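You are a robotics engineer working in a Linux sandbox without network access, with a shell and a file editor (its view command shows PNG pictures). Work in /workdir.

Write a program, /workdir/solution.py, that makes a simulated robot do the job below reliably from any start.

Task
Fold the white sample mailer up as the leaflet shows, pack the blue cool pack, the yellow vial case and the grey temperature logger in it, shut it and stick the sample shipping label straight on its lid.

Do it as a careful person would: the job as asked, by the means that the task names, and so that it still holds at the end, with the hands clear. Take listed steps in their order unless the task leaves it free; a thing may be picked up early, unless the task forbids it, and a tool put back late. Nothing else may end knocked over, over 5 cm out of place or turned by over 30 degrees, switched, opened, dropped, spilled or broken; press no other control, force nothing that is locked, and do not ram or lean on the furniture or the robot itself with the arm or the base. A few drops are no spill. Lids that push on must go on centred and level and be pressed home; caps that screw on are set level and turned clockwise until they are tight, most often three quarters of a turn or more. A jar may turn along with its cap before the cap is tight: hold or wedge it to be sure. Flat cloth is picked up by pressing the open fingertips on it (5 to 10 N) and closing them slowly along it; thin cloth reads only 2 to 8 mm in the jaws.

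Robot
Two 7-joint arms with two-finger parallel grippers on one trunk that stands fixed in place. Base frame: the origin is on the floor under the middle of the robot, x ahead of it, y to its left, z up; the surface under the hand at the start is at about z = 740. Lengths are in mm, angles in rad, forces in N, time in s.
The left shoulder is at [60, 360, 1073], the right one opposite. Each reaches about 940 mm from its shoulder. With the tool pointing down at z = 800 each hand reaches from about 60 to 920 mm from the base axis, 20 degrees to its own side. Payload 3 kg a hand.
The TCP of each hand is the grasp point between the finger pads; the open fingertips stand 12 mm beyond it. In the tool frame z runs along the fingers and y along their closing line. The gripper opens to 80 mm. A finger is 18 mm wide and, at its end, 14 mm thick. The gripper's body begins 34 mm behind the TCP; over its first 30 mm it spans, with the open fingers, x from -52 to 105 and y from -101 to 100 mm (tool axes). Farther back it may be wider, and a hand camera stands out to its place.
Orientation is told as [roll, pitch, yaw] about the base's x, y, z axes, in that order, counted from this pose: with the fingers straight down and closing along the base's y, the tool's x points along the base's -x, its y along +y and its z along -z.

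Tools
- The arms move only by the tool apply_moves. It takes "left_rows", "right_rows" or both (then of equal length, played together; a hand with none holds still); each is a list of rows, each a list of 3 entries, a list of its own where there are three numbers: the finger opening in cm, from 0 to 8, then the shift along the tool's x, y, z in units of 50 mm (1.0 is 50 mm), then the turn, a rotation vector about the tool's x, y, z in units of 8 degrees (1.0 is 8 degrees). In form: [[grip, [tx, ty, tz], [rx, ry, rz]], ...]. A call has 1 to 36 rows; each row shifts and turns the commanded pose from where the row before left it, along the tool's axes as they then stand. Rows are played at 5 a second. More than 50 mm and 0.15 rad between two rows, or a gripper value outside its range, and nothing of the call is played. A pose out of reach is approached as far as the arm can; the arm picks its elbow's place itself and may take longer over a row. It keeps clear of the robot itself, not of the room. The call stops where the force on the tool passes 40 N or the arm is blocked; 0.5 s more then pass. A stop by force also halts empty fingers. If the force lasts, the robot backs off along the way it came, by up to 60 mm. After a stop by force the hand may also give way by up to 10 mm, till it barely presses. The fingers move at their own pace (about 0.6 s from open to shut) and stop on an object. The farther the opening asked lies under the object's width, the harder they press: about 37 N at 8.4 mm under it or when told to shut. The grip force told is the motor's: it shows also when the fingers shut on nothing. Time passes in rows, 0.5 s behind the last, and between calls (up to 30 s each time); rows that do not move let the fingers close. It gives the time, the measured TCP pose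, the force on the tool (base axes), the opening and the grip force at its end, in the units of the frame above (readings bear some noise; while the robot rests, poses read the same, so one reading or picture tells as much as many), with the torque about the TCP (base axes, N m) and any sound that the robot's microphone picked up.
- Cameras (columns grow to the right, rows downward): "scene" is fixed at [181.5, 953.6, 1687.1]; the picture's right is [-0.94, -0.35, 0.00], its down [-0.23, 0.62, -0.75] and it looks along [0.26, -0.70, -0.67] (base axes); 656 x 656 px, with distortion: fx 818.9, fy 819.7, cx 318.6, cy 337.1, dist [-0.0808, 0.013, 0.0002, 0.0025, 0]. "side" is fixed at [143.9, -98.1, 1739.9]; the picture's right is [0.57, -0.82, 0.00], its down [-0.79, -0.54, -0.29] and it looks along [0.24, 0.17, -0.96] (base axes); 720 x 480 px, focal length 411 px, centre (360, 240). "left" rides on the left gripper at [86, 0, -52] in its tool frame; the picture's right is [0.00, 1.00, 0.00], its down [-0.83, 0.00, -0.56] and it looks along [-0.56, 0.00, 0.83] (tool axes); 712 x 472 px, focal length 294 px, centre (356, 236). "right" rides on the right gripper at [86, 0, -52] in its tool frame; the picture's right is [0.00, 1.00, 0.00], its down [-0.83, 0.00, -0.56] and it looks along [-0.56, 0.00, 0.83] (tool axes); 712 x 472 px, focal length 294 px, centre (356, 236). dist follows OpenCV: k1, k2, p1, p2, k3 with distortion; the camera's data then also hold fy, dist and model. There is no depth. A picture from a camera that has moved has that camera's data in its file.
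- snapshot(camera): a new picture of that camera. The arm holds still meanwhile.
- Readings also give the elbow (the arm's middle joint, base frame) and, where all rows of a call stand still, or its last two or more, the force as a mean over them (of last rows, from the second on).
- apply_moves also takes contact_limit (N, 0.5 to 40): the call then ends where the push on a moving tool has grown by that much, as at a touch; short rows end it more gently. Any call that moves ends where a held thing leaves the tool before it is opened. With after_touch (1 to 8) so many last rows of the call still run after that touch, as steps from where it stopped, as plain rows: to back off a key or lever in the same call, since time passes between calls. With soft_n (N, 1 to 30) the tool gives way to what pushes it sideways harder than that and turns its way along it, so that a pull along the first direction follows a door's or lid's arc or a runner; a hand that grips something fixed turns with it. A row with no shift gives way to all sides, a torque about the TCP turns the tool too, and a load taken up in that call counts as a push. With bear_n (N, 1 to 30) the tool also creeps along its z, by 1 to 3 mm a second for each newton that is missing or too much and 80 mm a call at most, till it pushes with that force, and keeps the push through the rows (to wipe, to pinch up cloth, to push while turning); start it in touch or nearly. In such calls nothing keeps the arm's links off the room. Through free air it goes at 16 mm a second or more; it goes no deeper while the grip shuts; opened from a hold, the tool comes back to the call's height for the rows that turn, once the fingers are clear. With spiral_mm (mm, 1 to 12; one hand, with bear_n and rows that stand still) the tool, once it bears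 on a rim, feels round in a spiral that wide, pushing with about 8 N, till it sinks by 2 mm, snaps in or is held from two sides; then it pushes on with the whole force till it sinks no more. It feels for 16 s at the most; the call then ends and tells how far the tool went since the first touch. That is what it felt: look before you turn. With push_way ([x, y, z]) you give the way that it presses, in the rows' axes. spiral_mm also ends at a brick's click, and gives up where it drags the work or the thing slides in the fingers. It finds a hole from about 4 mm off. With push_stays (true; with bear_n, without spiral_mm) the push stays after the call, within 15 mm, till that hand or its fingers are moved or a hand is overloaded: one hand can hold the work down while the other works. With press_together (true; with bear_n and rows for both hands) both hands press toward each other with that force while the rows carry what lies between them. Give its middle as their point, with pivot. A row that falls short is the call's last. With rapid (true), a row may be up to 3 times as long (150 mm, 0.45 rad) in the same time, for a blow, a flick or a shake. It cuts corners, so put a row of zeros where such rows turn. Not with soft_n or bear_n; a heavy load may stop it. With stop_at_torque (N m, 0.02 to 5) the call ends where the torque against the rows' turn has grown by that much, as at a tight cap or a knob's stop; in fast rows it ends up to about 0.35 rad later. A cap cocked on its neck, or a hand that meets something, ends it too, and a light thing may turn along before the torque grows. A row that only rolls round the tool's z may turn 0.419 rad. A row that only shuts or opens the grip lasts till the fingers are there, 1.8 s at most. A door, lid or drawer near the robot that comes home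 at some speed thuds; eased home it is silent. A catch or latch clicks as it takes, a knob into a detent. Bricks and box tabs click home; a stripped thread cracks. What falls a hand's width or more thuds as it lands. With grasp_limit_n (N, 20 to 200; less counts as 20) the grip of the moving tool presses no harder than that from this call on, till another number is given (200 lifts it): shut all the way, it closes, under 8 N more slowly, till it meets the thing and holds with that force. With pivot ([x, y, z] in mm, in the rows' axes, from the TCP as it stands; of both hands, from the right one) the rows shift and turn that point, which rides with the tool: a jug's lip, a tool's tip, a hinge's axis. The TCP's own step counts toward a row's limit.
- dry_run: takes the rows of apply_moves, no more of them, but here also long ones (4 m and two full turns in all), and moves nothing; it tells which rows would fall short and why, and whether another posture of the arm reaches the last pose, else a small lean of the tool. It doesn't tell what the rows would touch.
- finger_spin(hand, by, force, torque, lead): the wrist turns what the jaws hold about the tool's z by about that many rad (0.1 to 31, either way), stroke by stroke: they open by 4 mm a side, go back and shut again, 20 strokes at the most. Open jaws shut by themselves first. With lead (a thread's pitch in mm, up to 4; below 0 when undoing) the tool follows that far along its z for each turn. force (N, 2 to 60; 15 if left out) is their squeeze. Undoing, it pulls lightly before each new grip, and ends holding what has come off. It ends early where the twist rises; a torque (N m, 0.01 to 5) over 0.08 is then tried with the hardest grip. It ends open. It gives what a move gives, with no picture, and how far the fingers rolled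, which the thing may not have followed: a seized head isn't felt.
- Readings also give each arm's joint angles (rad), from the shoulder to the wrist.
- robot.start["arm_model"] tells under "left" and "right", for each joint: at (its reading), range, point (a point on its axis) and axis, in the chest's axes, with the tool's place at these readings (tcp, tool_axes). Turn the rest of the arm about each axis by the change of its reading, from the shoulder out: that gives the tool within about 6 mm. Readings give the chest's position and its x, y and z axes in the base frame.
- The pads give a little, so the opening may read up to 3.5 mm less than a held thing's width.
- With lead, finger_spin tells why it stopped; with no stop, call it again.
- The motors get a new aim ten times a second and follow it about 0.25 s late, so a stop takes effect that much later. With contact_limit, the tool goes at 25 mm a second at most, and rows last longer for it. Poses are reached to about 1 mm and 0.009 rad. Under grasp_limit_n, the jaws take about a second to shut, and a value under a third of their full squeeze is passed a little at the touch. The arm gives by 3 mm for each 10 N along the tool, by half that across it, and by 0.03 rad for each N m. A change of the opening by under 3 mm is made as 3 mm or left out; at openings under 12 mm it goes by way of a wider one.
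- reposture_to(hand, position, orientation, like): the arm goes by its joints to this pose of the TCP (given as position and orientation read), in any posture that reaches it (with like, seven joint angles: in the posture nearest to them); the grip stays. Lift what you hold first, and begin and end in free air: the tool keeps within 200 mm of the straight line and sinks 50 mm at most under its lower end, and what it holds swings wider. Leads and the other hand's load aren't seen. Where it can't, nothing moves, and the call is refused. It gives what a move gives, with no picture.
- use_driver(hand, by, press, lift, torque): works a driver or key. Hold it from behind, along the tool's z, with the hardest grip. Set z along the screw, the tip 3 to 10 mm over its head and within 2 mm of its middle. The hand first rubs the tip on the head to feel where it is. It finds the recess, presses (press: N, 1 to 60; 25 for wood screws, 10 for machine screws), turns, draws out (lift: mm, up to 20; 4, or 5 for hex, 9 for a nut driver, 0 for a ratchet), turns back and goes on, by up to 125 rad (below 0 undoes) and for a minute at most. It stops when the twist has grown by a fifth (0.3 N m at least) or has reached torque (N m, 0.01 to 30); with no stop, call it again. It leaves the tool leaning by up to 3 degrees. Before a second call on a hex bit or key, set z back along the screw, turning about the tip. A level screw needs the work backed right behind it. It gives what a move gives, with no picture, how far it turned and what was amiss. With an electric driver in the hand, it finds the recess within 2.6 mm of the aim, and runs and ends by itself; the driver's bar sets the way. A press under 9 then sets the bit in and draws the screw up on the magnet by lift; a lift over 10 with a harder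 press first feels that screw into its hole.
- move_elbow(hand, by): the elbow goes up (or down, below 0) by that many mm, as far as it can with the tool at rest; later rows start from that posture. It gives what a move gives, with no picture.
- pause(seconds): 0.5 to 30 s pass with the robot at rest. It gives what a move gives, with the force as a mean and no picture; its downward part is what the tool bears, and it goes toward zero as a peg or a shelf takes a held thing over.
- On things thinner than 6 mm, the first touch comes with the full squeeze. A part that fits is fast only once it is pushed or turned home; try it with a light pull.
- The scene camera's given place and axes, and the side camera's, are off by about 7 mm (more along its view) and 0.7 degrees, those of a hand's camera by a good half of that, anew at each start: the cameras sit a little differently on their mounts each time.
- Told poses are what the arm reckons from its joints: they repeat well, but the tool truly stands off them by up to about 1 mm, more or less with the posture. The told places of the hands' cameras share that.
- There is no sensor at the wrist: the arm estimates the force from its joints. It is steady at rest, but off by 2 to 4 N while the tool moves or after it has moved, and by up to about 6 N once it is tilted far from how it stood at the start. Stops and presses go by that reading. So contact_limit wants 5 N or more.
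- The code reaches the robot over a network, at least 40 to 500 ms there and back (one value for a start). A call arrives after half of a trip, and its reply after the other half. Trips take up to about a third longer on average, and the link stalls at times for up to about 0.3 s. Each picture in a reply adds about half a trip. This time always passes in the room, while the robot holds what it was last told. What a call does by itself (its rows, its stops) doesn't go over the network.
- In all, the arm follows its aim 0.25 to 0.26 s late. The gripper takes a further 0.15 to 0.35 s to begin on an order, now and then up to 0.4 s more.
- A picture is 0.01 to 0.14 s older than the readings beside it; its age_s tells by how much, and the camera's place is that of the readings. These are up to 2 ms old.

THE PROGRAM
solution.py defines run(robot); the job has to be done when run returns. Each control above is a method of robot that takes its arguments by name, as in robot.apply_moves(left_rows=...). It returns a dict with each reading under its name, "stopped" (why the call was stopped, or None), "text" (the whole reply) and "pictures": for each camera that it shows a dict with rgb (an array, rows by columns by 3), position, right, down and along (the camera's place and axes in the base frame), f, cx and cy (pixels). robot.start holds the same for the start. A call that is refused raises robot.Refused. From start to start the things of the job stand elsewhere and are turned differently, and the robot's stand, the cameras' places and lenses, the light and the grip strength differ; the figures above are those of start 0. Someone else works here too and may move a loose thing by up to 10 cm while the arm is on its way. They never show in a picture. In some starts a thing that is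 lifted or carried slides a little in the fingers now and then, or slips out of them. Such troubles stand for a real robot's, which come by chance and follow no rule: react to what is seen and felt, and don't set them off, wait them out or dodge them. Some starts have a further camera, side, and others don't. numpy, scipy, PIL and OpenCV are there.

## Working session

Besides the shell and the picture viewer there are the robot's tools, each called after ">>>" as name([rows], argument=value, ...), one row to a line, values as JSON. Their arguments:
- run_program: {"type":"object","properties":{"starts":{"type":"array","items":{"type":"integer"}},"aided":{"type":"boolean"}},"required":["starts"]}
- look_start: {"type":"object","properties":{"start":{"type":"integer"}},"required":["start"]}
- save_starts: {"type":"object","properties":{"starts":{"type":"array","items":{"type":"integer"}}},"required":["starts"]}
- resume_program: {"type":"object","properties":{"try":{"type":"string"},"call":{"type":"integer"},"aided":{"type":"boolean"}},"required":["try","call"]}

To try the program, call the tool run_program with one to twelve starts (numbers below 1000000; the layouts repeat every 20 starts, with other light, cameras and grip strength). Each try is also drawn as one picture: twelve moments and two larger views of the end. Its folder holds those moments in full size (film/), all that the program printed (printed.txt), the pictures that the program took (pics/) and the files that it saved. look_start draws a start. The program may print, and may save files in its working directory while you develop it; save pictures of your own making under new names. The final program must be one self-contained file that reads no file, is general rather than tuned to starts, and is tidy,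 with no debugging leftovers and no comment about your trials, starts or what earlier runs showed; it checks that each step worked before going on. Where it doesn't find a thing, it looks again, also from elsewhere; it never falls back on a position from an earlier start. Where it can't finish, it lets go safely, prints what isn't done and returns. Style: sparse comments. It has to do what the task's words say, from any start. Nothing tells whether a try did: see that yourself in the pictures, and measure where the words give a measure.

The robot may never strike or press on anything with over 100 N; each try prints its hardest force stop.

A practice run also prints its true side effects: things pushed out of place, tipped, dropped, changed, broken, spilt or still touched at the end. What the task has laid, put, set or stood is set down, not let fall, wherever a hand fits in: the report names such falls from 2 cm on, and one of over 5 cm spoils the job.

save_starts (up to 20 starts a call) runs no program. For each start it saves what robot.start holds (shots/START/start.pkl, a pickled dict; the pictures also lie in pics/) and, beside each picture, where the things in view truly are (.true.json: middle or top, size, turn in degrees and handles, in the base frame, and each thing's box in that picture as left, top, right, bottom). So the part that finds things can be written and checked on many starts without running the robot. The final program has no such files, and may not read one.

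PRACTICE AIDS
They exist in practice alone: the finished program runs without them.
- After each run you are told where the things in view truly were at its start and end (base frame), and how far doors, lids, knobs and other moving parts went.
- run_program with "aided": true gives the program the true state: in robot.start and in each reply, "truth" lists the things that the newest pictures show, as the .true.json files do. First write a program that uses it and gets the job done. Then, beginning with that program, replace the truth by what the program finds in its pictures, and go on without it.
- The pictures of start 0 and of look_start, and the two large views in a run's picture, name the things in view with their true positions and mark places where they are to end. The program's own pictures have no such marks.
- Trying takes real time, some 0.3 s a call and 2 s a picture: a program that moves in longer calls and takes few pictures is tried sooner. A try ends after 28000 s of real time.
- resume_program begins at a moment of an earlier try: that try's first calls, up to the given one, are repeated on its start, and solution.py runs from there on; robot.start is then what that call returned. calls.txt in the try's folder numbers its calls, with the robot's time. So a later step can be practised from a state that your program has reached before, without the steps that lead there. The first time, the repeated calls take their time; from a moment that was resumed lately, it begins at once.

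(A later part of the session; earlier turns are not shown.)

```bash
cd /workdir; ls; wc -l src/*.py; cp -r src old/src_088; cat mk.sh; cat src/label.py
```

```text
__pycache__
arm.npy
arm.py
c1.py
data.py
dry.json
e1.py
e2.py
e3.py
e4.py
ed.py
eng.py
env.py
exp.py
f1.py
f2.py
f3.py
fake.py
fitarm.py
g1.py
g2.py
geo.py
ik.py
k1.py
k2.py
k3.py
k4.py
k5.py
last.sh
lay.py
leaf.py
lg.sh
lib0.py
lid.sh
mk.sh
mont.py
old
packshots.pkl
pics
probe.py
probe2.py
probe3.py
q1.py
r.py
r_full.py
r_lid.py
r_shut.py
rect.py
res.py
runs
shots
solution.py
src
start0
sum.sh
summ.py
t1.py
t10.py
t11.py
t12.py
t13.py
t14.py
t15.py
t16.py
t2.py
t3.py
t4.py
t5.py
t6.py
t7.py
t8.py
t9.py
top.py
v
x1.py
x2.py
  122 src/cell.py
  349 src/core.py
  101 src/dev.py
   38 src/fit.py
  243 src/fold.py
   94 src/job.py
   95 src/label.py
   92 src/lid.py
  173 src/pack.py
  129 src/plan.py
  322 src/sight.py
 1758 total
cd /workdir; cat src/{core,sight,fit,cell,plan,fold,pack,lid,label,job,dev}.py > solution.py; [ -n "$1" ] && echo "$1" >> solution.py; python3 -m py_compile solution.py


LABEL_U, LID_TOP, LID_SLOPE = 20, 59.5, 2.5
SLANT, SAG, HANGING = tool(0, 58, -90), rot(X, -37), vec(0, 32.4, -24)


def label_pose(u, v, z, grip=0):
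    return at((u, v, z), SLANT, grip)


def printed_on(place, u, z, views):
    """Whether the label's print shows at both ends of the place where it should lie."""
    ends = [grid(np.arange(u - 28, u + 28), np.arange(v - 12, v + 12), z) for v in (-23, 26)]
    return any(min(view.ink(placed(end, place)) for end in ends) > 0.07 for view in views)


def peel_label(cell):
    """Pinches the label's free end and draws it off the feeder, if it is still there."""
    def peeling(v, z, grip=0):
        return at((0, v, z), tool(0, 44, -90), grip)

    cell.travel({'left': aside('left', -90)}, 200)
    cell.frame(*spot(cell.feeder))
    cell.travel({'right': at((0, -20, 190), tool(-90), 80)}, 200)
    cell.sync('right')
    view = cell.snap('right')
    cell.feeder = locate(FEEDER, cell.feeder, [view], (105, 105), range(-30, 31, 6))[1]
    cell.frame(*spot(cell.feeder))
    if printed_on(spot(cell.feeder), 0, 75, [view]):
        cell.fly('right', peeling(-50, 102, 32), peeling(-23, 76), peeling(-55, 115))
        cell.sync('right')
        cell.go({'right': peeling(-23, 76, 32)}, 40)
        cell.attempt({'right': peeling(-24, 77, 15)}, wait=2)
        cell.laden = 'right'
        cell.attempt({'right': peeling(-28, 84)}, wait=4, grasp_limit_n=25)
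        for v, z in ((-40, 92), (-55, 115), (-55, 160)):
            cell.attempt({'right': peeling(v, z)}, 40)


def inspect_label(cell):
    """Shows the label to the left camera; gives a function that corrects a pose for how it hangs in the fingers."""
    shown = label_pose(160, -22, 135)
    cell.frame(*spot(cell.box))
    cell.fly('right', shown, label_pose(LABEL_U, -25, 100))
    cell.go({'left': [at((0, 40, 260), tool(120), 80), at((160, 40, 250), tool(90), 80)]})
    views, plane = [cell.snap('left')], (placed(shown[0] + HANGING, spot(cell.box)), cell.axes @ SAG)
    found = [refine(LABEL, dict(x=x, y=y, yaw=yaw, plane=plane), views, PLACE) for x in (0, -8, 8) for y in (0, -8, 8) for yaw in (0, -10, 10)]
    best = max(found, key=lambda state: merit(LABEL, state, views))
    if merit(LABEL, best, views) < 0.5:
        raise Trouble('the label is not in the hand')
    off = SAG @ vec(best['x'], best['y'], 0)
    return lambda pose: turned(pose, pose[0] + HANGING + off, SAG[:, 2], -best['yaw'], -off)


def lay_label(cell):
    """Lays the label's far end on the lid and pins it there, so that the glue lets go of the finger."""
    def laying(v, z, grip=0):
        return corrected(label_pose(LABEL_U, v, LID_TOP + z, grip))

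    def pinning(u, v, z):
        return foot((u, v, z), tool(-30, 55, 150), 0)

    peel_label(cell)
    corrected = inspect_label(cell)
    cell.go({'left': [at((-120, 20, 250), tool(180), 0), pinning(-150, 20, 150)]}, 150)
    cell.glance('left')
    for pin in (18, 12, 22):
        cell.go({'right': laying(-22, 80)}, 120, wait=3)
        cell.go({'right': [laying(*p) for p in ((-19, 46), (-20, 39), (-23, 29), (-25, 21), (-26, 16))]}, 30)
        cell.go({'left': [pinning(-30, pin, 90), pinning(LABEL_U, pin, 72)]}, 100)
        cell.go({'left': pinning(LABEL_U, pin, LID_TOP + 1)}, 12)
        cell.bear('left', 12)
        cell.go({'right': laying(-26, 19, 12)}, wait=3)
        cell.attempt({'right': [laying(v, z, 12) for v, z in ((-32, 20), (-42, 20), (-62, 23))]}, 12)
        cell.ease('left')
        cell.go({'left': pinning(-70, 20, 130)}, 100)
        if printed_on(spot(cell.box), LABEL_U, LID_TOP, [cell.snap('left')]):
            break
        cell.go({'right': laying(-62, 60)}, 60)
    cell.laden = None
    cell.go({'right': [laying(-80, 60, 12), at((200, -40, 200), tool(0), 12)]}, 100)


def press_label(cell):
    """Dabs the label down from its far end to its near one, along the middle and then along both sides."""
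    def dab(v, z):
        return at((LABEL_U, v, LID_TOP + v * sin(LID_SLOPE) + z), tool(-90, LID_SLOPE, -90), grip)

    cell.travel({'left': aside('left', -90)}, 200)
    for grip in (0, 38):
        cell.go({'right': dab(32, 15)}, 120, wait=3)
        for v in span(32, -32, 10):
            cell.go({'right': [dab(v, 4), dab(v, -5)]}, 15, wait=2)
            cell.go({'right': dab(v, 4)}, 30)
    cell.pressed = spot(cell.box)
```

```bash
cd /workdir; cat src/core.py; cat src/job.py; cat src/dev.py
```

```text
import re
from functools import partial
from itertools import count, islice, product
from typing import Callable, NamedTuple

import cv2
import numpy as np
from scipy.ndimage import maximum_filter
from scipy.optimize import least_squares
from scipy.spatial.distance import cdist
from scipy.spatial.transform import Rotation

HANDS = ('left', 'right')
X, Y, Z = np.eye(3)
DOWN = np.diag([-1.0, 1.0, -1.0])
TABLE = 740.0
TIP = 12.3
FREE_AIR = 280
LEEWAY = np.array([0.5, 0.5, 0.5, 0.35, 0.5, 0.8, 0.45])
SIDE = {'right': 1, 'left': -1}
OTHER = {'right': 'left', 'left': 'right'}
HINGE_V, HINGE_U, EAR_U, CARD = 56.5, 93.3, 90.5, 1.5


class Trouble(Exception):
    """A step went wrong in a way that another try may mend."""


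class GiveUp(Exception):
    """The job can't be finished."""


def vec(*a):
    return np.array(a, float)


def unit(v):
    return np.asarray(v, float) / np.linalg.norm(v)


def rot(axis, deg):
    return Rotation.from_rotvec(unit(axis) * np.radians(deg)).as_matrix()


def sin(deg):
    return np.sin(np.radians(deg))


def cos(deg):
    return np.cos(np.radians(deg))


def wrap(deg, period=360):
    return (deg + period / 2) % period - period / 2


def span(a, b, step):
    return np.linspace(a, b, int(np.ceil(abs(b - a) / step)) + 1)


def tool(heading, lean=0, toward=0):
    """Fingers down, the camera toward `heading`, the wrist leaning by `lean` toward `toward`."""
    return rot([-sin(toward), cos(toward), 0], lean) @ rot(Z, heading - 180) @ DOWN


def sided(hand, heading, lean=0, toward=0):
    """A tool orientation told for the right hand, mirrored for the left."""
    return tool(heading, lean, toward) if hand == 'right' else tool(180 - heading, lean, 180 - toward)


def split(R, hand):
    """A tool orientation as lean vector and heading, the heading kept inside the wrist's range."""
    up = -R[:, 2]
    axis = np.cross(Z, up)
    lean = axis * np.arctan2(np.linalg.norm(axis), up[2]) / max(np.linalg.norm(axis), 1e-9)
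    x = Rotation.from_rotvec(-lean).apply(R[:, 0])
    middle = 105 if hand == 'left' else 255
    return np.append(lean, middle + wrap(np.degrees(np.arctan2(x[1], x[0])) - middle))


def join(s):
    return Rotation.from_rotvec(s[:3]).as_matrix() @ tool(s[3])


def at(point, R, grip, x=0, y=0):
    """The pose that puts the spot (x, y) of the fingertips' end face on `point`."""
    return vec(*point) - R @ vec(x, y, TIP), R, grip


def foot(point, R, grip):
    """The pose with the fingertips' middle over `point` and their lowest corner at its height."""
    drop = 9 * abs(R[2, 0]) + (grip / 2 + 14) * abs(R[2, 1])
    return at(vec(*point) + drop * Z, R, grip)


def against(point, normal, R, grip=0, finger=None, overlap=0):
    """The pose in which the fingertips, or the one farthest along `finger`, touch a panel's face at `point`."""
    n = R.T @ normal
    half, y = (grip / 2 + 14, 0) if finger is None else (7, np.sign(R[:, 1] @ finger) * (grip / 2 + 7))
    return at(point + normal * (CARD + 9 * abs(n[0]) + half * abs(n[1]) + overlap * max(0, n[2])), R, grip, y=y)


def turned(pose, pivot, axis, deg, shift=(0, 0, 0)):
    Q = rot(axis, deg)
    return pivot + Q @ (pose[0] - pivot) + shift, Q @ pose[1], pose[2]


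def moved(pose, *by):
    return pose[0] + by, pose[1], pose[2]


def raised(pose, by):
    return moved(pose, 0, 0, by)


def lifted(pose, height):
    return raised(pose, max(0, height - pose[0][2]))


def gripping(pose, grip):
    return pose[0], pose[1], grip


def apart(a, b):
    return np.linalg.norm(a[0] - b[0]) + 70 * np.linalg.norm(a[1] - b[1])


class Arms:
    """Moves the hands through poses (position, orientation, opening) given in a work frame on the table."""

    def __init__(self, robot):
        self.robot, self.read = robot, robot.start
        self.clicks, self.holder, self.pushes, self.trails = 0, None, {}, {h: [] for h in HANDS}
        self.frame(0, 0, 0)
        self.aim = {h: self.measured(h) for h in HANDS}
        self.grip = {h: self.opening(h) for h in HANDS}

    def measured(self, hand):
        R = Rotation.from_euler('xyz', self.read[hand + '_orientation']).as_matrix() @ DOWN
        return vec(*self.read[hand + '_position']), R

    def opening(self, hand):
        return self.read[hand + '_opening']

    def sync(self, hand):
        self.aim[hand] = self.measured(hand)

    def miss(self, hand):
        return apart(self.aim[hand], self.measured(hand))

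    def frame(self, x, y, yaw):
        self.origin, self.axes, self.yaw = vec(x, y, TABLE), rot(Z, yaw), yaw

    def local(self, p):
        return (np.asarray(p) - self.origin) @ self.axes

    def pose(self, hand):
        p, R = self.aim[hand]
        return self.local(p), self.axes.T @ R, self.grip[hand]

    def steps(self, paths, speed, turn):
        last = {h: self.aim[h] for h in paths}
        out = {h: [] for h in paths}
        for k in range(max(map(len, paths.values()))):
            legs, n = {}, 1
            for h, path in paths.items():
                p, R, grip = path[min(k, len(path) - 1)]
                p, R = self.origin + self.axes @ p, self.axes @ R
                a, b = split(last[h][1], h), split(R, h)
                if abs(wrap(b[3] - a[3])) < 15:
                    b[3] = a[3] + wrap(b[3] - a[3])
                angle = np.degrees(np.linalg.norm(b[:3] - a[:3])) + abs(b[3] - a[3])
                n = max(n, int(np.ceil(5 * max(np.linalg.norm(p - last[h][0]) / speed, angle / turn) - 0.02)))
                legs[h] = last[h][0], p, a, b, grip
                last[h] = p, R
            for h, (p0, p, a, b, grip) in legs.items():
                out[h] += [(p0 + (p - p0) * t, join(a + (b - a) * t), grip) for t in np.arange(1, n + 1) / n]
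        return out

    @staticmethod
    def rows(aim, steps):
        """The rows that lead from `aim` through the steps, and the aim that they leave."""
        (p, R), rows = aim, []
        for q, Q, grip in steps:
            shift, twist = R.T @ (q - p) / 50, Rotation.from_matrix(R.T @ Q).as_rotvec() / np.radians(8)
            shift, twist = shift / max(1, np.linalg.norm(shift) / 0.999), twist / max(1, np.linalg.norm(twist) / 1.07)
            rows.append([float(np.clip(grip / 10, 0, 8)), list(shift), list(twist)])
            p, R = p + R @ shift * 50, R @ Rotation.from_rotvec(twist * np.radians(8)).as_matrix()
        return rows, (p, R)

    def reaches(self, hand, path):
        (p, R), rows = self.aim[hand], []
        for q, Q, _ in self.steps({hand: path}, 600, 100)[hand]:
            rows.append([8.0, list(R.T @ (q - p) / 50), list(Rotation.from_matrix(R.T @ Q).as_rotvec() / np.radians(8))])
            p, R = q, Q
        return 'short by' not in self.robot.dry_run(**{hand + '_rows': rows})['text']

    def go(self, *paths, **options):
        why = self.attempt(*paths, **options)
        if why:
            raise Trouble(why)

    def stroke(self, *paths, **options):
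        """A folding move, which is of use even if the arm falls short of its end."""
        why = self.attempt(*paths, **options)
        if why and 'out of reach' not in why:
            raise Trouble(why)

    def attempt(self, paths, speed=200, turn=40, wait=0, loaded=False, **options):
        """Plays each hand's poses in step and returns why that stopped early, if it did."""
        paths = {h: [p] if isinstance(p, tuple) else p for h, p in paths.items()}
        steps = {h: s + s[-1:] * wait for h, s in self.steps(paths, speed, turn).items()}
        self.pushes = {h: n for h, n in self.pushes.items() if h not in paths}
        while any(steps.values()):
            rows = {}
            for h in paths:
                rows[h + '_rows'], self.aim[h] = self.rows(self.aim[h], steps[h][:36])
                self.grip[h] = rows[h + '_rows'][-1][0] * 10
            self.read = self.robot.apply_moves(**rows, **options)
            self.clicks += str(self.read.get('heard') or '').count('click')
            why, short = self.read['stopped'], re.search(r'out of reach.*', self.read['text'])
            if short and not why and max(map(self.miss, paths)) > 12:
                why = short[0]
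            row = re.search(r'row (\d+)', why or '')
            played = int(row[1]) if row else 36
            for h in paths:
                self.remember(h, steps[h][:played], speed >= 100)
                steps[h] = steps[h][played:]
                if why or short or 'bear_n' in options:
                    self.sync(h)
            for h in HANDS:
                if self.read['stopped'] and h not in paths:
                    self.restore(h, why)
            if why and (loaded or 'left the tool' not in why):
                return why

    def bring(self, hand, path, least, *pace):
        """Moves what a hand grips; if that slips out, the hand is not to go back down on it."""
        why = 'left the tool' if self.opening(hand) < least else self.attempt({hand: [gripping(pose, 0) for pose in path]}, *pace, loaded=True)
        if 'left the tool' in (why or '') or self.opening(hand) < least:
            self.trails[hand].clear()
            why = 'the load slipped out of the fingers'
        if why:
            raise Trouble(why)

    def dwell(self, seconds):
        self.read = self.robot.pause(seconds=seconds)

    def restore(self, hand, why):
        """A stop makes the idle hand slack too; it takes up its place or its push again."""
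        pose = self.pose(hand)
        self.sync(hand)
        if hand in self.pushes:
            self.bear(hand, self.pushes[hand])
        elif f'{hand} hand' not in why and np.linalg.norm(pose[0] - self.pose(hand)[0]) > 2:
            self.attempt({hand: pose}, 15)

    def remember(self, hand, steps, free):
        """Keeps the way by which a hand came down from free air, without its loops."""
        trail = self.trails[hand]
        for p, R, grip in steps:
            near = [k for k, (q, Q, _) in enumerate(trail) if apart((p, R), (q, Q)) < 8]
            if free and p[2] > TABLE + 135:
                trail[:] = [(p, R, grip)]
            elif near:
                q, Q, before = trail[near[0]]
                trail[near[0]:] = [(q, Q, max(grip, before))]
            else:
                trail.append((p, R, grip))

    def back_out(self, hand):
        for p, R, grip in self.trails[hand][::-1]:
            pose = self.local(p), self.axes.T @ R, max(grip, self.grip[hand])
            self.stroke({hand: pose}, 60, wait=3 * (grip > self.grip[hand] + 8))

    def wound(self, hand):
        shoulder, _, upper, _, fore, bend, _ = self.read[hand + '_joint angles']
        return abs(shoulder) > 1.5 or max(abs(upper), abs(fore)) > 1.25 or bend < -0.1

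    def pose_at(self, hand, angles):
        model, R, p = self.robot.start['arm_model'][hand], np.eye(3), np.zeros(3)
        for axis, point, angle in zip(model['axis'], model['point'], angles - model['at']):
            point, turn = R @ point + p, rot(R @ axis, np.degrees(angle))
            R, p = turn @ R, turn @ (p - point) + point
        return self.local(R @ model['tcp'] + p + self.robot.start['chest position']), self.axes.T @ R @ np.transpose(model['tool_axes']), self.grip[hand]

    def postures(self, hand, pose):
        """Joint angles for a pose, those with the elbow up, the wrist bent and leeway in the joints first."""
        def error(q):
            p, R, _ = self.pose_at(hand, q)
            return np.r_[(p - pose[0]) / 10, 10 * (R - pose[1]).ravel(), 0.4 * q[2], 2 * np.maximum(0, LEEWAY - np.minimum(q - low, high - q))]

        (low, high), found = np.transpose(self.robot.start['arm_model'][hand]['range']), []
        seeds = [(0.5, 0.2, 0, 2.4, fore, 0.5, roll) for fore in (-2, 0, 2) for roll in (-2.5, 0.5)]
        for fit in sorted((least_squares(error, seed, bounds=(low, high), max_nfev=30) for seed in seeds), key=lambda fit: fit.cost):
            if np.abs(fit.fun[:12]).max() < 0.5 and all(np.abs(fit.x - q).max() > 0.8 for q in found):
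                found.append(fit.x)
        return found[:3]

    def repose(self, hand, pose, like):
        orientation = Rotation.from_matrix(self.axes @ pose[1] @ DOWN).as_euler('xyz')
        try:
            self.read = self.robot.reposture_to(hand=hand, position=list(self.origin + self.axes @ pose[0]), orientation=list(orientation), like=list(like))
        except self.robot.Refused:
            return False
        self.sync(hand)
        self.trails[hand].clear()
        return True

    def swing(self, hand, pose, like):
        """Goes to a pose by the joints; while that is refused, in short stages with the wrist well bent."""
        for _ in range(7):
            if self.repose(hand, pose, like):
                return True
            now = vec(*self.read[hand + '_joint angles'])
            stage = now + (now[5] > 0.4) * (like - now) / max(1, np.abs(like - now).max() / 1.2)
            stage[5] = max(stage[5], 0.75)
            way = [lifted(self.pose_at(hand, now + (stage - now) * t), FREE_AIR) for t in span(0, 1, 0.1)]
            if not self.repose(hand, way[-1], stage):
                self.attempt({hand: way})
        return False

    def fly(self, hand, *path):
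        """Swings to free air above a path's first pose, in a posture that suits the path, and sinks to it."""
        self.attempt({hand: lifted(self.pose(hand), FREE_AIR)})
        above = lifted(path[0], FREE_AIR)
        for like in self.postures(hand, min(path, key=lambda pose: pose[0][2])):
            if self.swing(hand, above, like) and self.reaches(hand, path):
                break
        self.go({hand: [above, path[0]]})

    def bear(self, hand, newtons):
        """Pushes down where the hand stands, and goes on pushing till it is moved."""
        pose = self.pose(hand)
        self.go({hand: pose}, wait=8, bear_n=newtons, push_way=list(-pose[1][2]), push_stays=True)
        self.pushes[hand] = newtons

    def press(self, hand, newtons):
        """Sinks a hand that nearly touches till it pushes down with about that force."""
        for _ in range(5):
            lack = newtons - self.read[hand + '_force'][2]
            if abs(lack) < 2.5:
                break
            self.go({hand: raised(self.pose(hand), -np.clip(lack / 2.8, -4, 5))}, 10, wait=2)

    def ease(self, hand, rise=24):
        self.go({hand: raised(self.pose(hand), rise)}, 25)
        self.sync(hand)
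        self.holder = None


class Step(NamedTuple):
    name: str
    act: Callable
    done: Callable
    needs: tuple = ()
    creases: dict = None
    tries: int = 4


def near(cell, place, mm, degrees):
    x, y, yaw = spot(cell.box)
    return np.hypot(x - place[0], y - place[1]) < mm and abs(wrap(yaw - place[2])) < degrees


def past(**angles):
    return lambda cell: all(cell.box[name.replace('_', ' ')] > angle for name, angle in angles.items())


def survey(cell):
    cell.survey()
    choose_places(cell)


def job():
    """The steps in the leaflet's order. What a step needs is made sure of before each try, its creases are measured after."""
    def at_place(which):
        return Step('moving the mailer', lambda cell: carry(cell, getattr(cell, which)), lambda cell: near(cell, getattr(cell, which), 15, 6), (), {'front': 77})

    found = Step('finding the items', Cell.find_items, lambda cell: len({*cell.places, *cell.packed}) == len(ITEMS))
    cleared = Step('clearing the bench', clear_bench, lambda cell: len(cell.places) == len(ITEMS) and not in_the_way(cell), (found,), None, 9)
    seen = Step('looking at the blank', Cell.look, lambda cell: cell.looking)
    laid = Step('placing the blank', slide_blank, lambda cell: cell.box['front'] > FRONT_RAISED or near(cell, cell.start, 4, 2), (cleared, seen), {}, 6)
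    at_start, at_home = at_place('start'), at_place('home')
    yield Step('surveying the bench', survey, lambda cell: cell.home is not None)
    yield cleared
    yield Step('folding the front wall', fold_front, past(front=65), (seen, laid), {'front': 78})
    yield Step('creasing the back wall', lift_back, past(back=22), (at_start,), {'front': 77, 'back': 39})
    yield Step('folding the back wall', fold_back, past(back=58), (at_start,), {'back': 76, 'lid': 0})
    for hand in HANDS:
        ears = f'{hand} back ear', f'{hand} front ear'
        yield Step(f'folding the {hand} ears', partial(fold_ears, hand=hand), past(**dict.fromkeys(ears, EAR_REST)), (at_home,),
                   {'front': 77, 'back': 73, **dict.fromkeys(ears, 86)})
    for hand in HANDS[::-1]:
        wall = f'{hand} wall'
        yield Step(f'creasing the {wall}', partial(crease_side, hand=hand), past(**{wall: 19}), (at_home,), {wall: 26})
        yield Step(f'locking the {wall}', partial(roll_side, hand=hand), lambda cell, hand=hand: hand in cell.locked, (at_home,),
                   dict.fromkeys(('front', 'back', wall, f'{hand} top', f'{hand} inner'), 90))
    for name in ITEMS:
        yield Step(f'packing the {name}', partial(pack, name=name), lambda cell, name=name: name in cell.packed, (at_home, found), {})
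    yield Step('folding the right wing', fold_right_wing, past(right_wing=85), (at_home,), {'lid': 0, 'right wing': 97})
    yield Step('folding the left wing and the tuck flap', fold_left_wing_and_tuck, past(left_wing=85, tuck=40), (at_home,),
               {'lid': 0, 'left wing': 97, 'tuck': 52})
    yield Step('shutting the lid', shut_lid, past(lid=86, tuck=74), (at_home,), {'lid': 91, 'tuck': 88})
    yield Step('laying the label on the lid', lay_label, lambda cell: cell.labelled, (), {'lid': 91})
    yield Step('pressing the label down', press_label, lambda cell: cell.labelled and cell.pressed and near(cell, cell.pressed, 8, 5), (), {'lid': 91})


def tried(cell, name, act):
    try:
        act(cell)
        return True
    except Trouble as why:
        print(f'{name}: {why}')
        cell.retreat()
        return False


def achieve(cell, step):
    for _ in range(step.tries):
        if step.done(cell):
            return
        for need in step.needs:
            achieve(cell, need)
        if step.done(cell):
            return
        tried(cell, step.name, step.act)
        if step.creases is not None and not any(tried(cell, 'looking', lambda cell: cell.look(step.creases)) for _ in range(3)):
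            raise GiveUp('the hands get no view of the mailer')
    if not step.done(cell):
        raise GiveUp(f'{step.name} failed {step.tries} times')


def run(robot):
    cell, steps = Cell(robot), list(job())
    try:
        while steps:
            achieve(cell, steps[0])
            steps.pop(0)
        print('The mailer is folded, packed, shut and labelled.')
    except (GiveUp, Trouble, robot.Refused) as why:
        cell.retreat()
        print(f'Stopped, since {why}. Not done:', ', '.join(step.name for step in steps))


# ---- development only ----
import sys as _sys, time as _time, pickle as _pickle, traceback as _tb
np.set_printoptions(precision=1, suppress=True, linewidth=200)
_log = open('log.txt', 'w'); _sf = open('states.pkl', 'wb'); RESUME = None; STOP = None; _print = print
def print(*a):
    _log.write(' '.join(str(x) for x in a) + '\n'); _log.flush()
TN = {'front': 'front wall', 'back': 'back wall', 'lid': 'lid', 'tuck': 'tuck flap'}
for _h in HANDS:
    TN.update({f'{_h} {a}': f'{_h} {b}' for a, b in (('front ear', 'front ear'), ('back ear', 'back ear'), ('wall', 'outer wall'), ('top', 'wall top'), ('inner', 'inner wall'), ('wing', 'lid wing'))})
IN = {'cool pack': 'blue cool pack', 'vial case': 'yellow vial case', 'logger': 'grey temperature logger', 'label': 'sample shipping label'}
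KEEP = 'aim grip pushes origin axes yaw mount box places locked packed edge leaflet feeder start home labelled laden pressed clicks trails holder'.split()
def _stack():
    f = _sys._getframe(); o = []
    while f: o.append((f.f_code.co_name, f.f_lineno)); f = f.f_back
    return [x for x in o if x[0] not in ('_stack', 'swing', 'repose', 'stroke', '_fine', '_look', 'call', 'go', 'attempt', 'show', 'snap', '<listcomp>', 'travel', 'bring', '<dictcomp>', '<genexpr>')]
class Spy:
    def __init__(s, robot):
        s.r = robot; s.start = robot.start; s.Refused = robot.Refused; s.T = {}; s.n = 0; s.upd(s.start); s.last = s.start; s.step = 'survey'
    def upd(s, st):
        s.fresh = set()
        for t in st.get('truth', []):
            n = t['name'].replace('white sample mailer ', ''); s.T[n] = t; s.fresh.add(n)
    def __getattr__(s, name):
        def call(**kw):
            c = s.cell
            try: st = getattr(s.r, name)(**kw); s.n += 1
            except s.Refused as e: print('  refused', s.n, name, str(e)[:150], _stack()[1][0], _stack()[2][0]); s.n += 1; raise
            if name == 'dry_run':
                if 'short by' in st['text']: print('  dry', s.n, ' '.join(st['text'].split())[:150])
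                return st
            s.upd(st)
            if 'clock' in st: s.last = st
            if name == 'snapshot':
                _pickle.dump(dict(pic={k: {**v, 'rgb': cv2.imencode('.png', v['rgb'])[1]} for k, v in st['pictures'].items()}, truth=s.T, fresh=s.fresh, stack=[x[0] for x in _stack()], step=s.step, mount=c.mount, box=c.box, locked=c.locked, frame=(*c.origin[:2], c.yaw), read={k: v for k, v in s.last.items() if k.startswith(HANDS)}), open(f'shot{s.n:04d}.pkl', 'wb'))
                return st
            txt = [l for l in st['text'].split('\n') if l and not l.startswith(('clock', 'left_', 'right_', 'chest', 'left joints allow', 'right joints allow', 'stops so far'))]
            if txt: print('  !', s.n, ' / '.join(t.replace('(the readings are from after the stop); the commanded pose is now the measured one', '').replace('out of reach, approached as far as the arm can', 'OOR')[:200] for t in txt))
            if name == 'reposture_to': print('  fly', s.n, kw['hand'][0], ' '.join(f'{a:.1f}' for a in kw['like']), '->', ' '.join(f'{a:.1f}' for a in st[kw['hand'] + '_joint angles']), _stack()[1][0], _stack()[2][0]); return st
            show(c, [h for h in HANDS if h + '_rows' in kw])
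            return st
        return call
def show(c, hands):
    s = c.robot; o = f"[{s.n} t={s.last['clock']:.0f} %s:%d]" % _stack()[0]
    for h in HANDS:
        p, F = c.local(s.last[h + '_position']), c.axes.T @ s.last[h + '_force']
        if h in hands or np.linalg.norm(F) > 6:
            q = vec(*s.last[h + '_joint angles']); mg = np.minimum(q - (-2.86, -1.73, -2.86, .1, -2.86, -.58, -3.65), (2.86, 1.73, 2.86, 3.04, 2.86, 3.12, 2.08) - q)
            if mg.min() < 0.12: o += f" J{h[0]}{mg.argmin() + 1}:{mg.min():.2f}"
            o += f" {h[0]}{p} e{p - c.pose(h)[0]} F{F.round().astype(int)} g{s.last[h + '_opening']:.0f}"
    m = s.T.get('white sample mailer')
    if m: o += f" | box {c.local(m['centre'])} y{wrap(m['yaw'] - c.yaw):.1f} t{m['tilt']} "
    ab = lambda n: ''.join(w[0] for w in n.split()); t = s.T.get(IN['label'])
    if t and 'label' in s.step: o += f"LAB{c.local(t['centre'])} y{wrap(t['yaw'] - c.yaw):.0f} t{t['tilt']} z{vec(*t.get('foot_top_z', (0, 0))) - 740} "
    print(o + ' '.join(f"{ab(n)}={t['now']:.0f}" for n, t in sorted(s.T.items()) if 'now' in t and n in s.fresh and abs(t['now']) > 0.9))
def things(c, tag):
    T = c.robot.T
    if T: print('  #', tag, *[f"{n}: {c.local(T[t]['centre'])} y{wrap(T[t]['yaw'] - c.yaw):.0f} t{T[t]['tilt']}" for n, t in IN.items() if t in T])
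FINE = ()
def _fine(c, paths, *a, **k):
    if _stack()[0][0] in FINE and len(paths) == 1 and isinstance(next(iter(paths.values())), list):
        (h, ps), = paths.items()
        for p in ps:
            why = Arms.attempt(c, {h: p}, *a, **k)
            if why: return why
    else: return Arms.attempt(c, paths, *a, **k)
def keep(cell):
    spy = cell.robot; _pickle.dump(dict(k=spy.k, n=spy.n, T=spy.T, cell={a: getattr(cell, a) for a in KEEP}), _sf); _sf.flush()
def _fit(old, views, expected, reach, turn, fit=fit_mailer):
    w, b = fit(old, views, expected, reach, turn)
    if w < SURE or reach > 14: print(f'  fit reach {reach} worth {w:.2f}', vec(*spot(b)))
    _fit.w = w; return w, b
fit_mailer = _fit
def _look(c, expected=None, look=Cell.look):
    look(c, expected); T = c.robot.T; m = T.get('white sample mailer'); ab = lambda n: ''.join(w[0] for w in n.split())
    o = f"  = {_fit.w:.2f} {vec(*spot(c.box))} " + ' '.join(f'{ab(n)}={c.box[n]:.0f}' for n in expected or ())
    if m: o += f" err {c.local(m['centre'])[:2]} {wrap(m['yaw'] - c.yaw):.1f} " + ' '.join(f"{ab(n)}:{c.box[n]:.0f}/{T[t]['now']:.0f}" for n, t in TN.items() if t in c.robot.fresh and 'now' in T[t] and abs(c.box[n] - T[t]['now']) > 8)
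    print(o, *c.packed); keep(c)
Cell.look = _look
def _ink(v, g, ink=View.ink):
    r = ink(v, g); print(f'  ink {r:.2f}'); return r
View.ink = _ink
def run(robot):
    if FINE: Cell.attempt = _fine
    spy = Spy(robot); cell = spy.cell = Cell(spy); steps = list(job())
    try:
        if RESUME:
            state = _pickle.loads(RESUME); cell.__dict__.update(state['cell']); spy.n = state['n']; spy.T = {**state['T'], **spy.T}; steps = steps[state['k'] + 1:]; cell.seen = cell.read
            spy.start = {**spy.start, **state['arm']}
            if 'reframe' in state: cell.frame(*spot(cell.box))
        for step in steps:
            k = [s.name for s in job()].index(step.name) - 1; spy.step = step.name
            if k == STOP: break
            spy.k = k; keep(cell)
            print(f'STEP {k} {step.name} call {spy.n}'); achieve(cell, step)
            if k < 0: print('SURVEY', cell.edge, vec(*spot(cell.box)), 'start', vec(*cell.start), 'home', vec(*cell.home), 'mount', *cell.mount.values())
            if 'pack' in step.name or 'label' in step.name or k == 0: things(cell, 'after')
        print('DONE'); _print('DONE')
    except (Trouble, GiveUp) as e: print('GIVEUP', spy.step, e); _print('GIVEUP', spy.step, e); cell.retreat()
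    except Exception: print(_tb.format_exc()); _print(_tb.format_exc()[-600:])
```

```bash
cd /workdir; cat src/cell.py src/fit.py; cat sum.sh lg.sh res.py; ls runs | tail -15
```

```text
SURE = 0.62
VANTAGES = [(x, y, heading) for heading in (0, -70) for x, y in ((600, 270), (460, 420), (440, 150), (640, 120))]


class Cell(Arms):
    """The arms, and what their cameras have shown of the bench."""

    def __init__(self, robot):
        super().__init__(robot)
        self.mount = {h: np.zeros(6) for h in HANDS}
        self.box = {'x': 520, 'y': 0, 'yaw': -90, **dict.fromkeys(MAILER.crease, 0)}
        self.places, self.locked, self.packed = {}, set(), set()
        self.edge = self.leaflet = self.feeder = self.start = self.home = None
        self.labelled, self.laden, self.pressed, self.seen = False, None, None, None

    def snap(self, hand):
        return View(self.robot.snapshot(camera=hand)['pictures'][hand], hand, self.opening(hand), self.mount)

    def travel(self, poses, height):
        """Up to a height and on to each hand's pose; an arm that is or gets wound up goes there by its joints."""
        poses = {h: gripping(pose, 0) if h == self.laden else pose for h, pose in poses.items()}
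        straight = {h: [lifted(self.pose(h), height), poses[h]] for h in poses if not self.wound(h)}
        if straight:
            self.attempt(straight)
        for hand, pose in poses.items():
            if self.wound(hand) or apart(self.pose(hand), pose) > 12:
                self.fly(hand, pose)

    def overview(self, x=520, y=390, heading=0):
        self.frame(x, 0, -90)
        self.travel({h: at((SIDE[h] * y, 0, 300), sided(h, heading, 8, 180), 80) for h in HANDS}, 300)
        return [self.snap(h) for h in HANDS]

    def seek(self, what, finder, views, enough):
        """Runs a finder on the pictures, and on new ones from other vantages till it is sure enough."""
        for vantage in [None] + VANTAGES:
            worth, state = finder(self.overview(*vantage) if vantage else views)
            if worth > enough:
                return state
        raise GiveUp(f'the {what} is nowhere to be seen')

    def survey(self):
        """Finds the blank, calibrates the hand cameras on it, and finds all else."""
        views = self.overview()
        self.box = self.seek('mailer', lambda views: locate(MAILER, self.box, views, (230, 260), np.arange(0, 360, 6), 14), views, 0.4)
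        middle = placed(70 * Y, spot(self.box))
        for hand in HANDS:
            self.frame(*middle[:2], -90)
            for a in (45, -45, -135):
                self.go({hand: at((SIDE[hand] * 70 * cos(a), 70 * sin(a), 220), sided(hand, a), 80)})
                views.append(self.snap(hand))
            self.go({hand: at((SIDE[hand] * 330, -60, 300), sided(hand, 0), 80)})
        self.box = refine(MAILER, self.box, views, PLACE, (12, 9, 5, 3, 2, 2), self.mount)
        if min(merit(MAILER, self.box, [view]) for view in views[2:]) < 0.55:
            self.mount = {h: np.zeros(6) for h in HANDS}
            raise Trouble('the pictures of the blank disagree')
        self.edge = self.seek('bench edge', lambda views: locate(BENCH, dict(x=380, y=0, yaw=-90), views, (190, 0), (-3, 0, 3), 4), views[:2], 0.4)['x']
        behind = dict(x=self.edge + 450, y=0, yaw=-90)
        self.leaflet = self.seek('leaflet', lambda views: locate(LEAFLET, behind, views, (120, 300), range(-8, 9, 4), 10), views, 0.33)
        self.feeder = self.seek('label', lambda views: discover(FEEDER, views, self.edge), views, 0.55)
        self.find_items(views)

    def find_items(self, views=None):
        views = views or self.overview()
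        for name in ITEMS:
            if name not in {*self.places, *self.packed}:
                self.places[name] = self.seek(name, lambda views: discover(ITEMS[name], views, self.edge), views, 0.72)

    def both_sides(self):
        x, y, yaw = spot(self.box)
        self.frame(max(x, 425), y, yaw if abs(wrap(yaw + 90)) < 12 else -90)
        self.travel({h: at((SIDE[h] * 135, -20, 200), sided(h, -20, 20, -20), 80) for h in HANDS}, 200)
        return [self.snap(h) for h in HANDS]

    def look(self, expected=None):
        """Measures the mailer's place and creases and sees what lies in it; the work frame is then the mailer's."""
        expected, views = expected or {}, self.both_sides()
        worth, box = fit_mailer(self.box, views, expected, 14, 4)
        if worth < SURE:
            box = fit_mailer(self.box, views + self.overview(), expected, 154, 40)[1]
            self.box.update({k: box[k] for k in PLACE})
            views = self.both_sides()
            worth, box = fit_mailer(self.box, views, expected, 14, 4)
        if worth < SURE:
            worth, box = fit_mailer(box, views, {name: box[name] for name in MAILER.crease}, 14, 4)
        if worth < 0.45:
            raise GiveUp('the mailer is not to be made out')
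        self.box = box
        self.frame(*spot(box))
        self.seen = self.read
        if box['lid'] > 80:
            self.labelled = printed_on(spot(box), LABEL_U, LID_TOP, views)
        elif len(self.locked) == 2:
            self.packed |= {name for name in ITEMS if name not in self.places and lies_in(box, ITEMS[name], views)}

    @property
    def looking(self):
        return self.seen is self.read

    def glance(self, hand):
        """Makes sure on the way down that the mailer still lies where it did."""
        self.sync(hand)
        view = self.snap(hand)
        good, seen = agreement(MAILER, self.box, view, MAILER.edges(self.box, view))
        if (good * seen).sum() < 0.45 * seen.sum():
            raise Trouble('the mailer is not where it was')

    def retreat(self):
        """Draws both hands back by the way they came, the one that holds the card last, or else straight up."""
        for hand in sorted(HANDS, key=lambda h: h in self.pushes or h == self.holder):
            try:
                self.back_out(hand)
            except Trouble:
                p, R, _ = self.pose(hand)
                grip = min(self.opening(hand) + 16, 80)
                self.attempt({hand: (p, R, grip)}, wait=3)
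                self.attempt({hand: (p - 60 * R[:, 2], R, grip)}, 40)
            self.attempt({hand: lifted(self.pose(hand), 200)}, 100)
        self.holder = None


MAILER = Mailer()


def evidence(state, views):
    """Edges that the pictures bear out count for a state, the others against it; crowded spots share their vote."""
    total = 0
    for view in views:
        edges = MAILER.edges(state, view)
        good, seen = agreement(MAILER, state, view, edges, 3)
        p = view.project(MAILER.world(state, edges)[0])
        crowd = np.clip(1.5 - cdist(p, p) / 5, 0, 1).sum(1)
        total += ((good - 0.55) * seen / crowd).sum()
    return total


def fit_mailer(old, views, expected, reach, turn):
    """The mailer's place and angles, some creases having been moved toward the expected ones, with their merit."""
    guesses = [{**old, **expected}, old][:1 + bool(expected)]
    found = [locate(MAILER, guess, views, (reach, reach), span(-turn, turn, 4), 7 if reach > 30 else 4, 2 + reach // 40)[1] for guess in guesses]
    state = max(found, key=partial(evidence, views=views))
    for name, angle in expected.items():
        best = max((state[name], angle, *range(0, 120, 4)), key=lambda a: evidence({**state, name: a}, views) + 4 * (a == angle))
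        state = {**state, name: best}
    state = refine(MAILER, state, views, {**PLACE, **{name: 6 if name in expected else 2 for name in MAILER.crease}}, (5, 3, 2, 2))
    return merit(MAILER, state, views), state


def lies_in(box, shape, views):
    """Whether an item's own hue shows over the mailer's floor."""
    floor = placed(grid(np.arange(-82, 83, 2), np.arange(-50, 51, 2), 20), spot(box))
    for view in views:
        tint = view.sample(view.log, view.project(floor)) - np.median(view.log, (0, 1))
        tint -= tint.mean(-1, keepdims=True)
        if (tint @ unit(shape.patch[1]) > np.maximum(0.3, 0.93 * np.linalg.norm(tint, axis=-1))).sum() > 8:
            return True
    return False
# usage: sum.sh RUN : one short digest per start
cd /workdir; for d in runs/$1*; do echo "== $d"; python3 - $d/log.txt "$2" <<'PY'
import sys,re
out='';J={}
for l in open(sys.argv[1]):
    l=re.sub(r' +',' ',l.rstrip()).replace('[ ','[').replace(' ]',']')
    if l.startswith('['):
        for m in re.finditer(r'J(\w\d):(-?[\d.]+)',l):
            if float(m[2])<0.04: J.setdefault(re.search(r' (\w+):\d+\]',l)[1][:8]+'.'+m[1],1)
        continue
    if l.startswith('STEP'): out+=f" |{l.split()[1]}:"
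    elif l.startswith(' ='): out+=' '+','.join(re.findall(r'[a-z]=(-?\d+)',l))+(' w'+l[3:7] if float(l[3:7])<0.68 else '')+''.join(' '+x for x in re.findall(r'\w+:-?\d+/-?\d+',l) if x[:2] not in('rt','ri','lt','li'))
    elif l.startswith(' #'): out+='\n'+l[:170]+'\n' if sys.argv[2] else ''
    elif l.startswith('SURVEY'): out+=re.sub(r'(\.\d)\d+',r'\1',l[:l.index('mount')])
    elif l.startswith((" ink"," fly")) or "heard: click" in l: pass
    else: out+='\n  '+l.replace(' (the readings are from after the stop); the commanded pose is now the measured one','').replace('the force on the tool passed its limit','force')[:130]+'\n'
print(re.sub(r'\n+','\n',out).rstrip(), *J)
PY
done
# usage: lg.sh run keep-regex [angles to keep]
f=$(ls -d /workdir/runs/$1* | head -1)/log.txt
python3 - "$f" "$2" "$3" <<'PY'
import sys,re
keep=sys.argv[3].split()
for l in open(sys.argv[1]):
    l=re.sub(r' +',' ',l.rstrip()).replace('[ ','[').replace(' ]',']')
    m=re.match(r' ?(?:\[|! )(\d+)',l); n=int(m[1]) if m else globals().get('n',0)
    sel=sys.argv[2]
    if re.fullmatch(r'\d+-\d+',sel):
        a,b=map(int,sel.split('-'))
        if not a<=n<=b: continue
    elif not re.search(sel,l): continue
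    if keep: l=re.sub(r' ([a-z]+)=-?\d+',lambda m:m[0] if m[1] in keep else '',l)
    if 'E' not in keep: l=re.sub(r' e\[[^\]]*\]','',l)
    l=re.sub(r'(\d)\.0?(?=[ \]])',r'\1',l)
    print(l[:200])
PY
# res.py RUN sK : resume at step K ; res.py RUN N : resume at the last look that ends at or before call N
import sys,pickle,glob,numpy as np
from data import load
d=glob.glob(f'runs/{sys.argv[1]}*')[0]; f=open(d+'/states.pkl','rb'); S=[]
try:
    while True: S.append(pickle.load(f))
except EOFError: pass
a=sys.argv[2]
if a[0]=='s': s=next(s for s in S if s['k']==int(a[1:]))
else:
    s=[s for s in S if s['n']<=int(a)][-1]
    if len(sys.argv)>3:
        z=load(f'{d}/shot{int(a):04d}.pkl'); m=z['truth']['white sample mailer']; s['n']=int(a); s['cell']['box']={**z['box'],'x':m['centre'][0],'y':m['centre'][1],'yaw':m['yaw']}; s['T']=z['truth']
        for k in ('aim','grip'): s['cell'].pop(k)
        s['reframe']=1
S0=pickle.load(open('shots/3/start.pkl','rb')); s['arm']={k:S0[k] for k in ('arm_model','chest position')}
open('solution.py','a').write(f'\nRESUME={pickle.dumps(s)!r}\n'); print('resume at call',s['n'])
082_start65
083_start10
083_start12
083_start14
083_start3
083_start5
083_start8
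084_start100
084_start101
084_start102
084_start103
085_start103
086_start103
087_start103
088_start103
```

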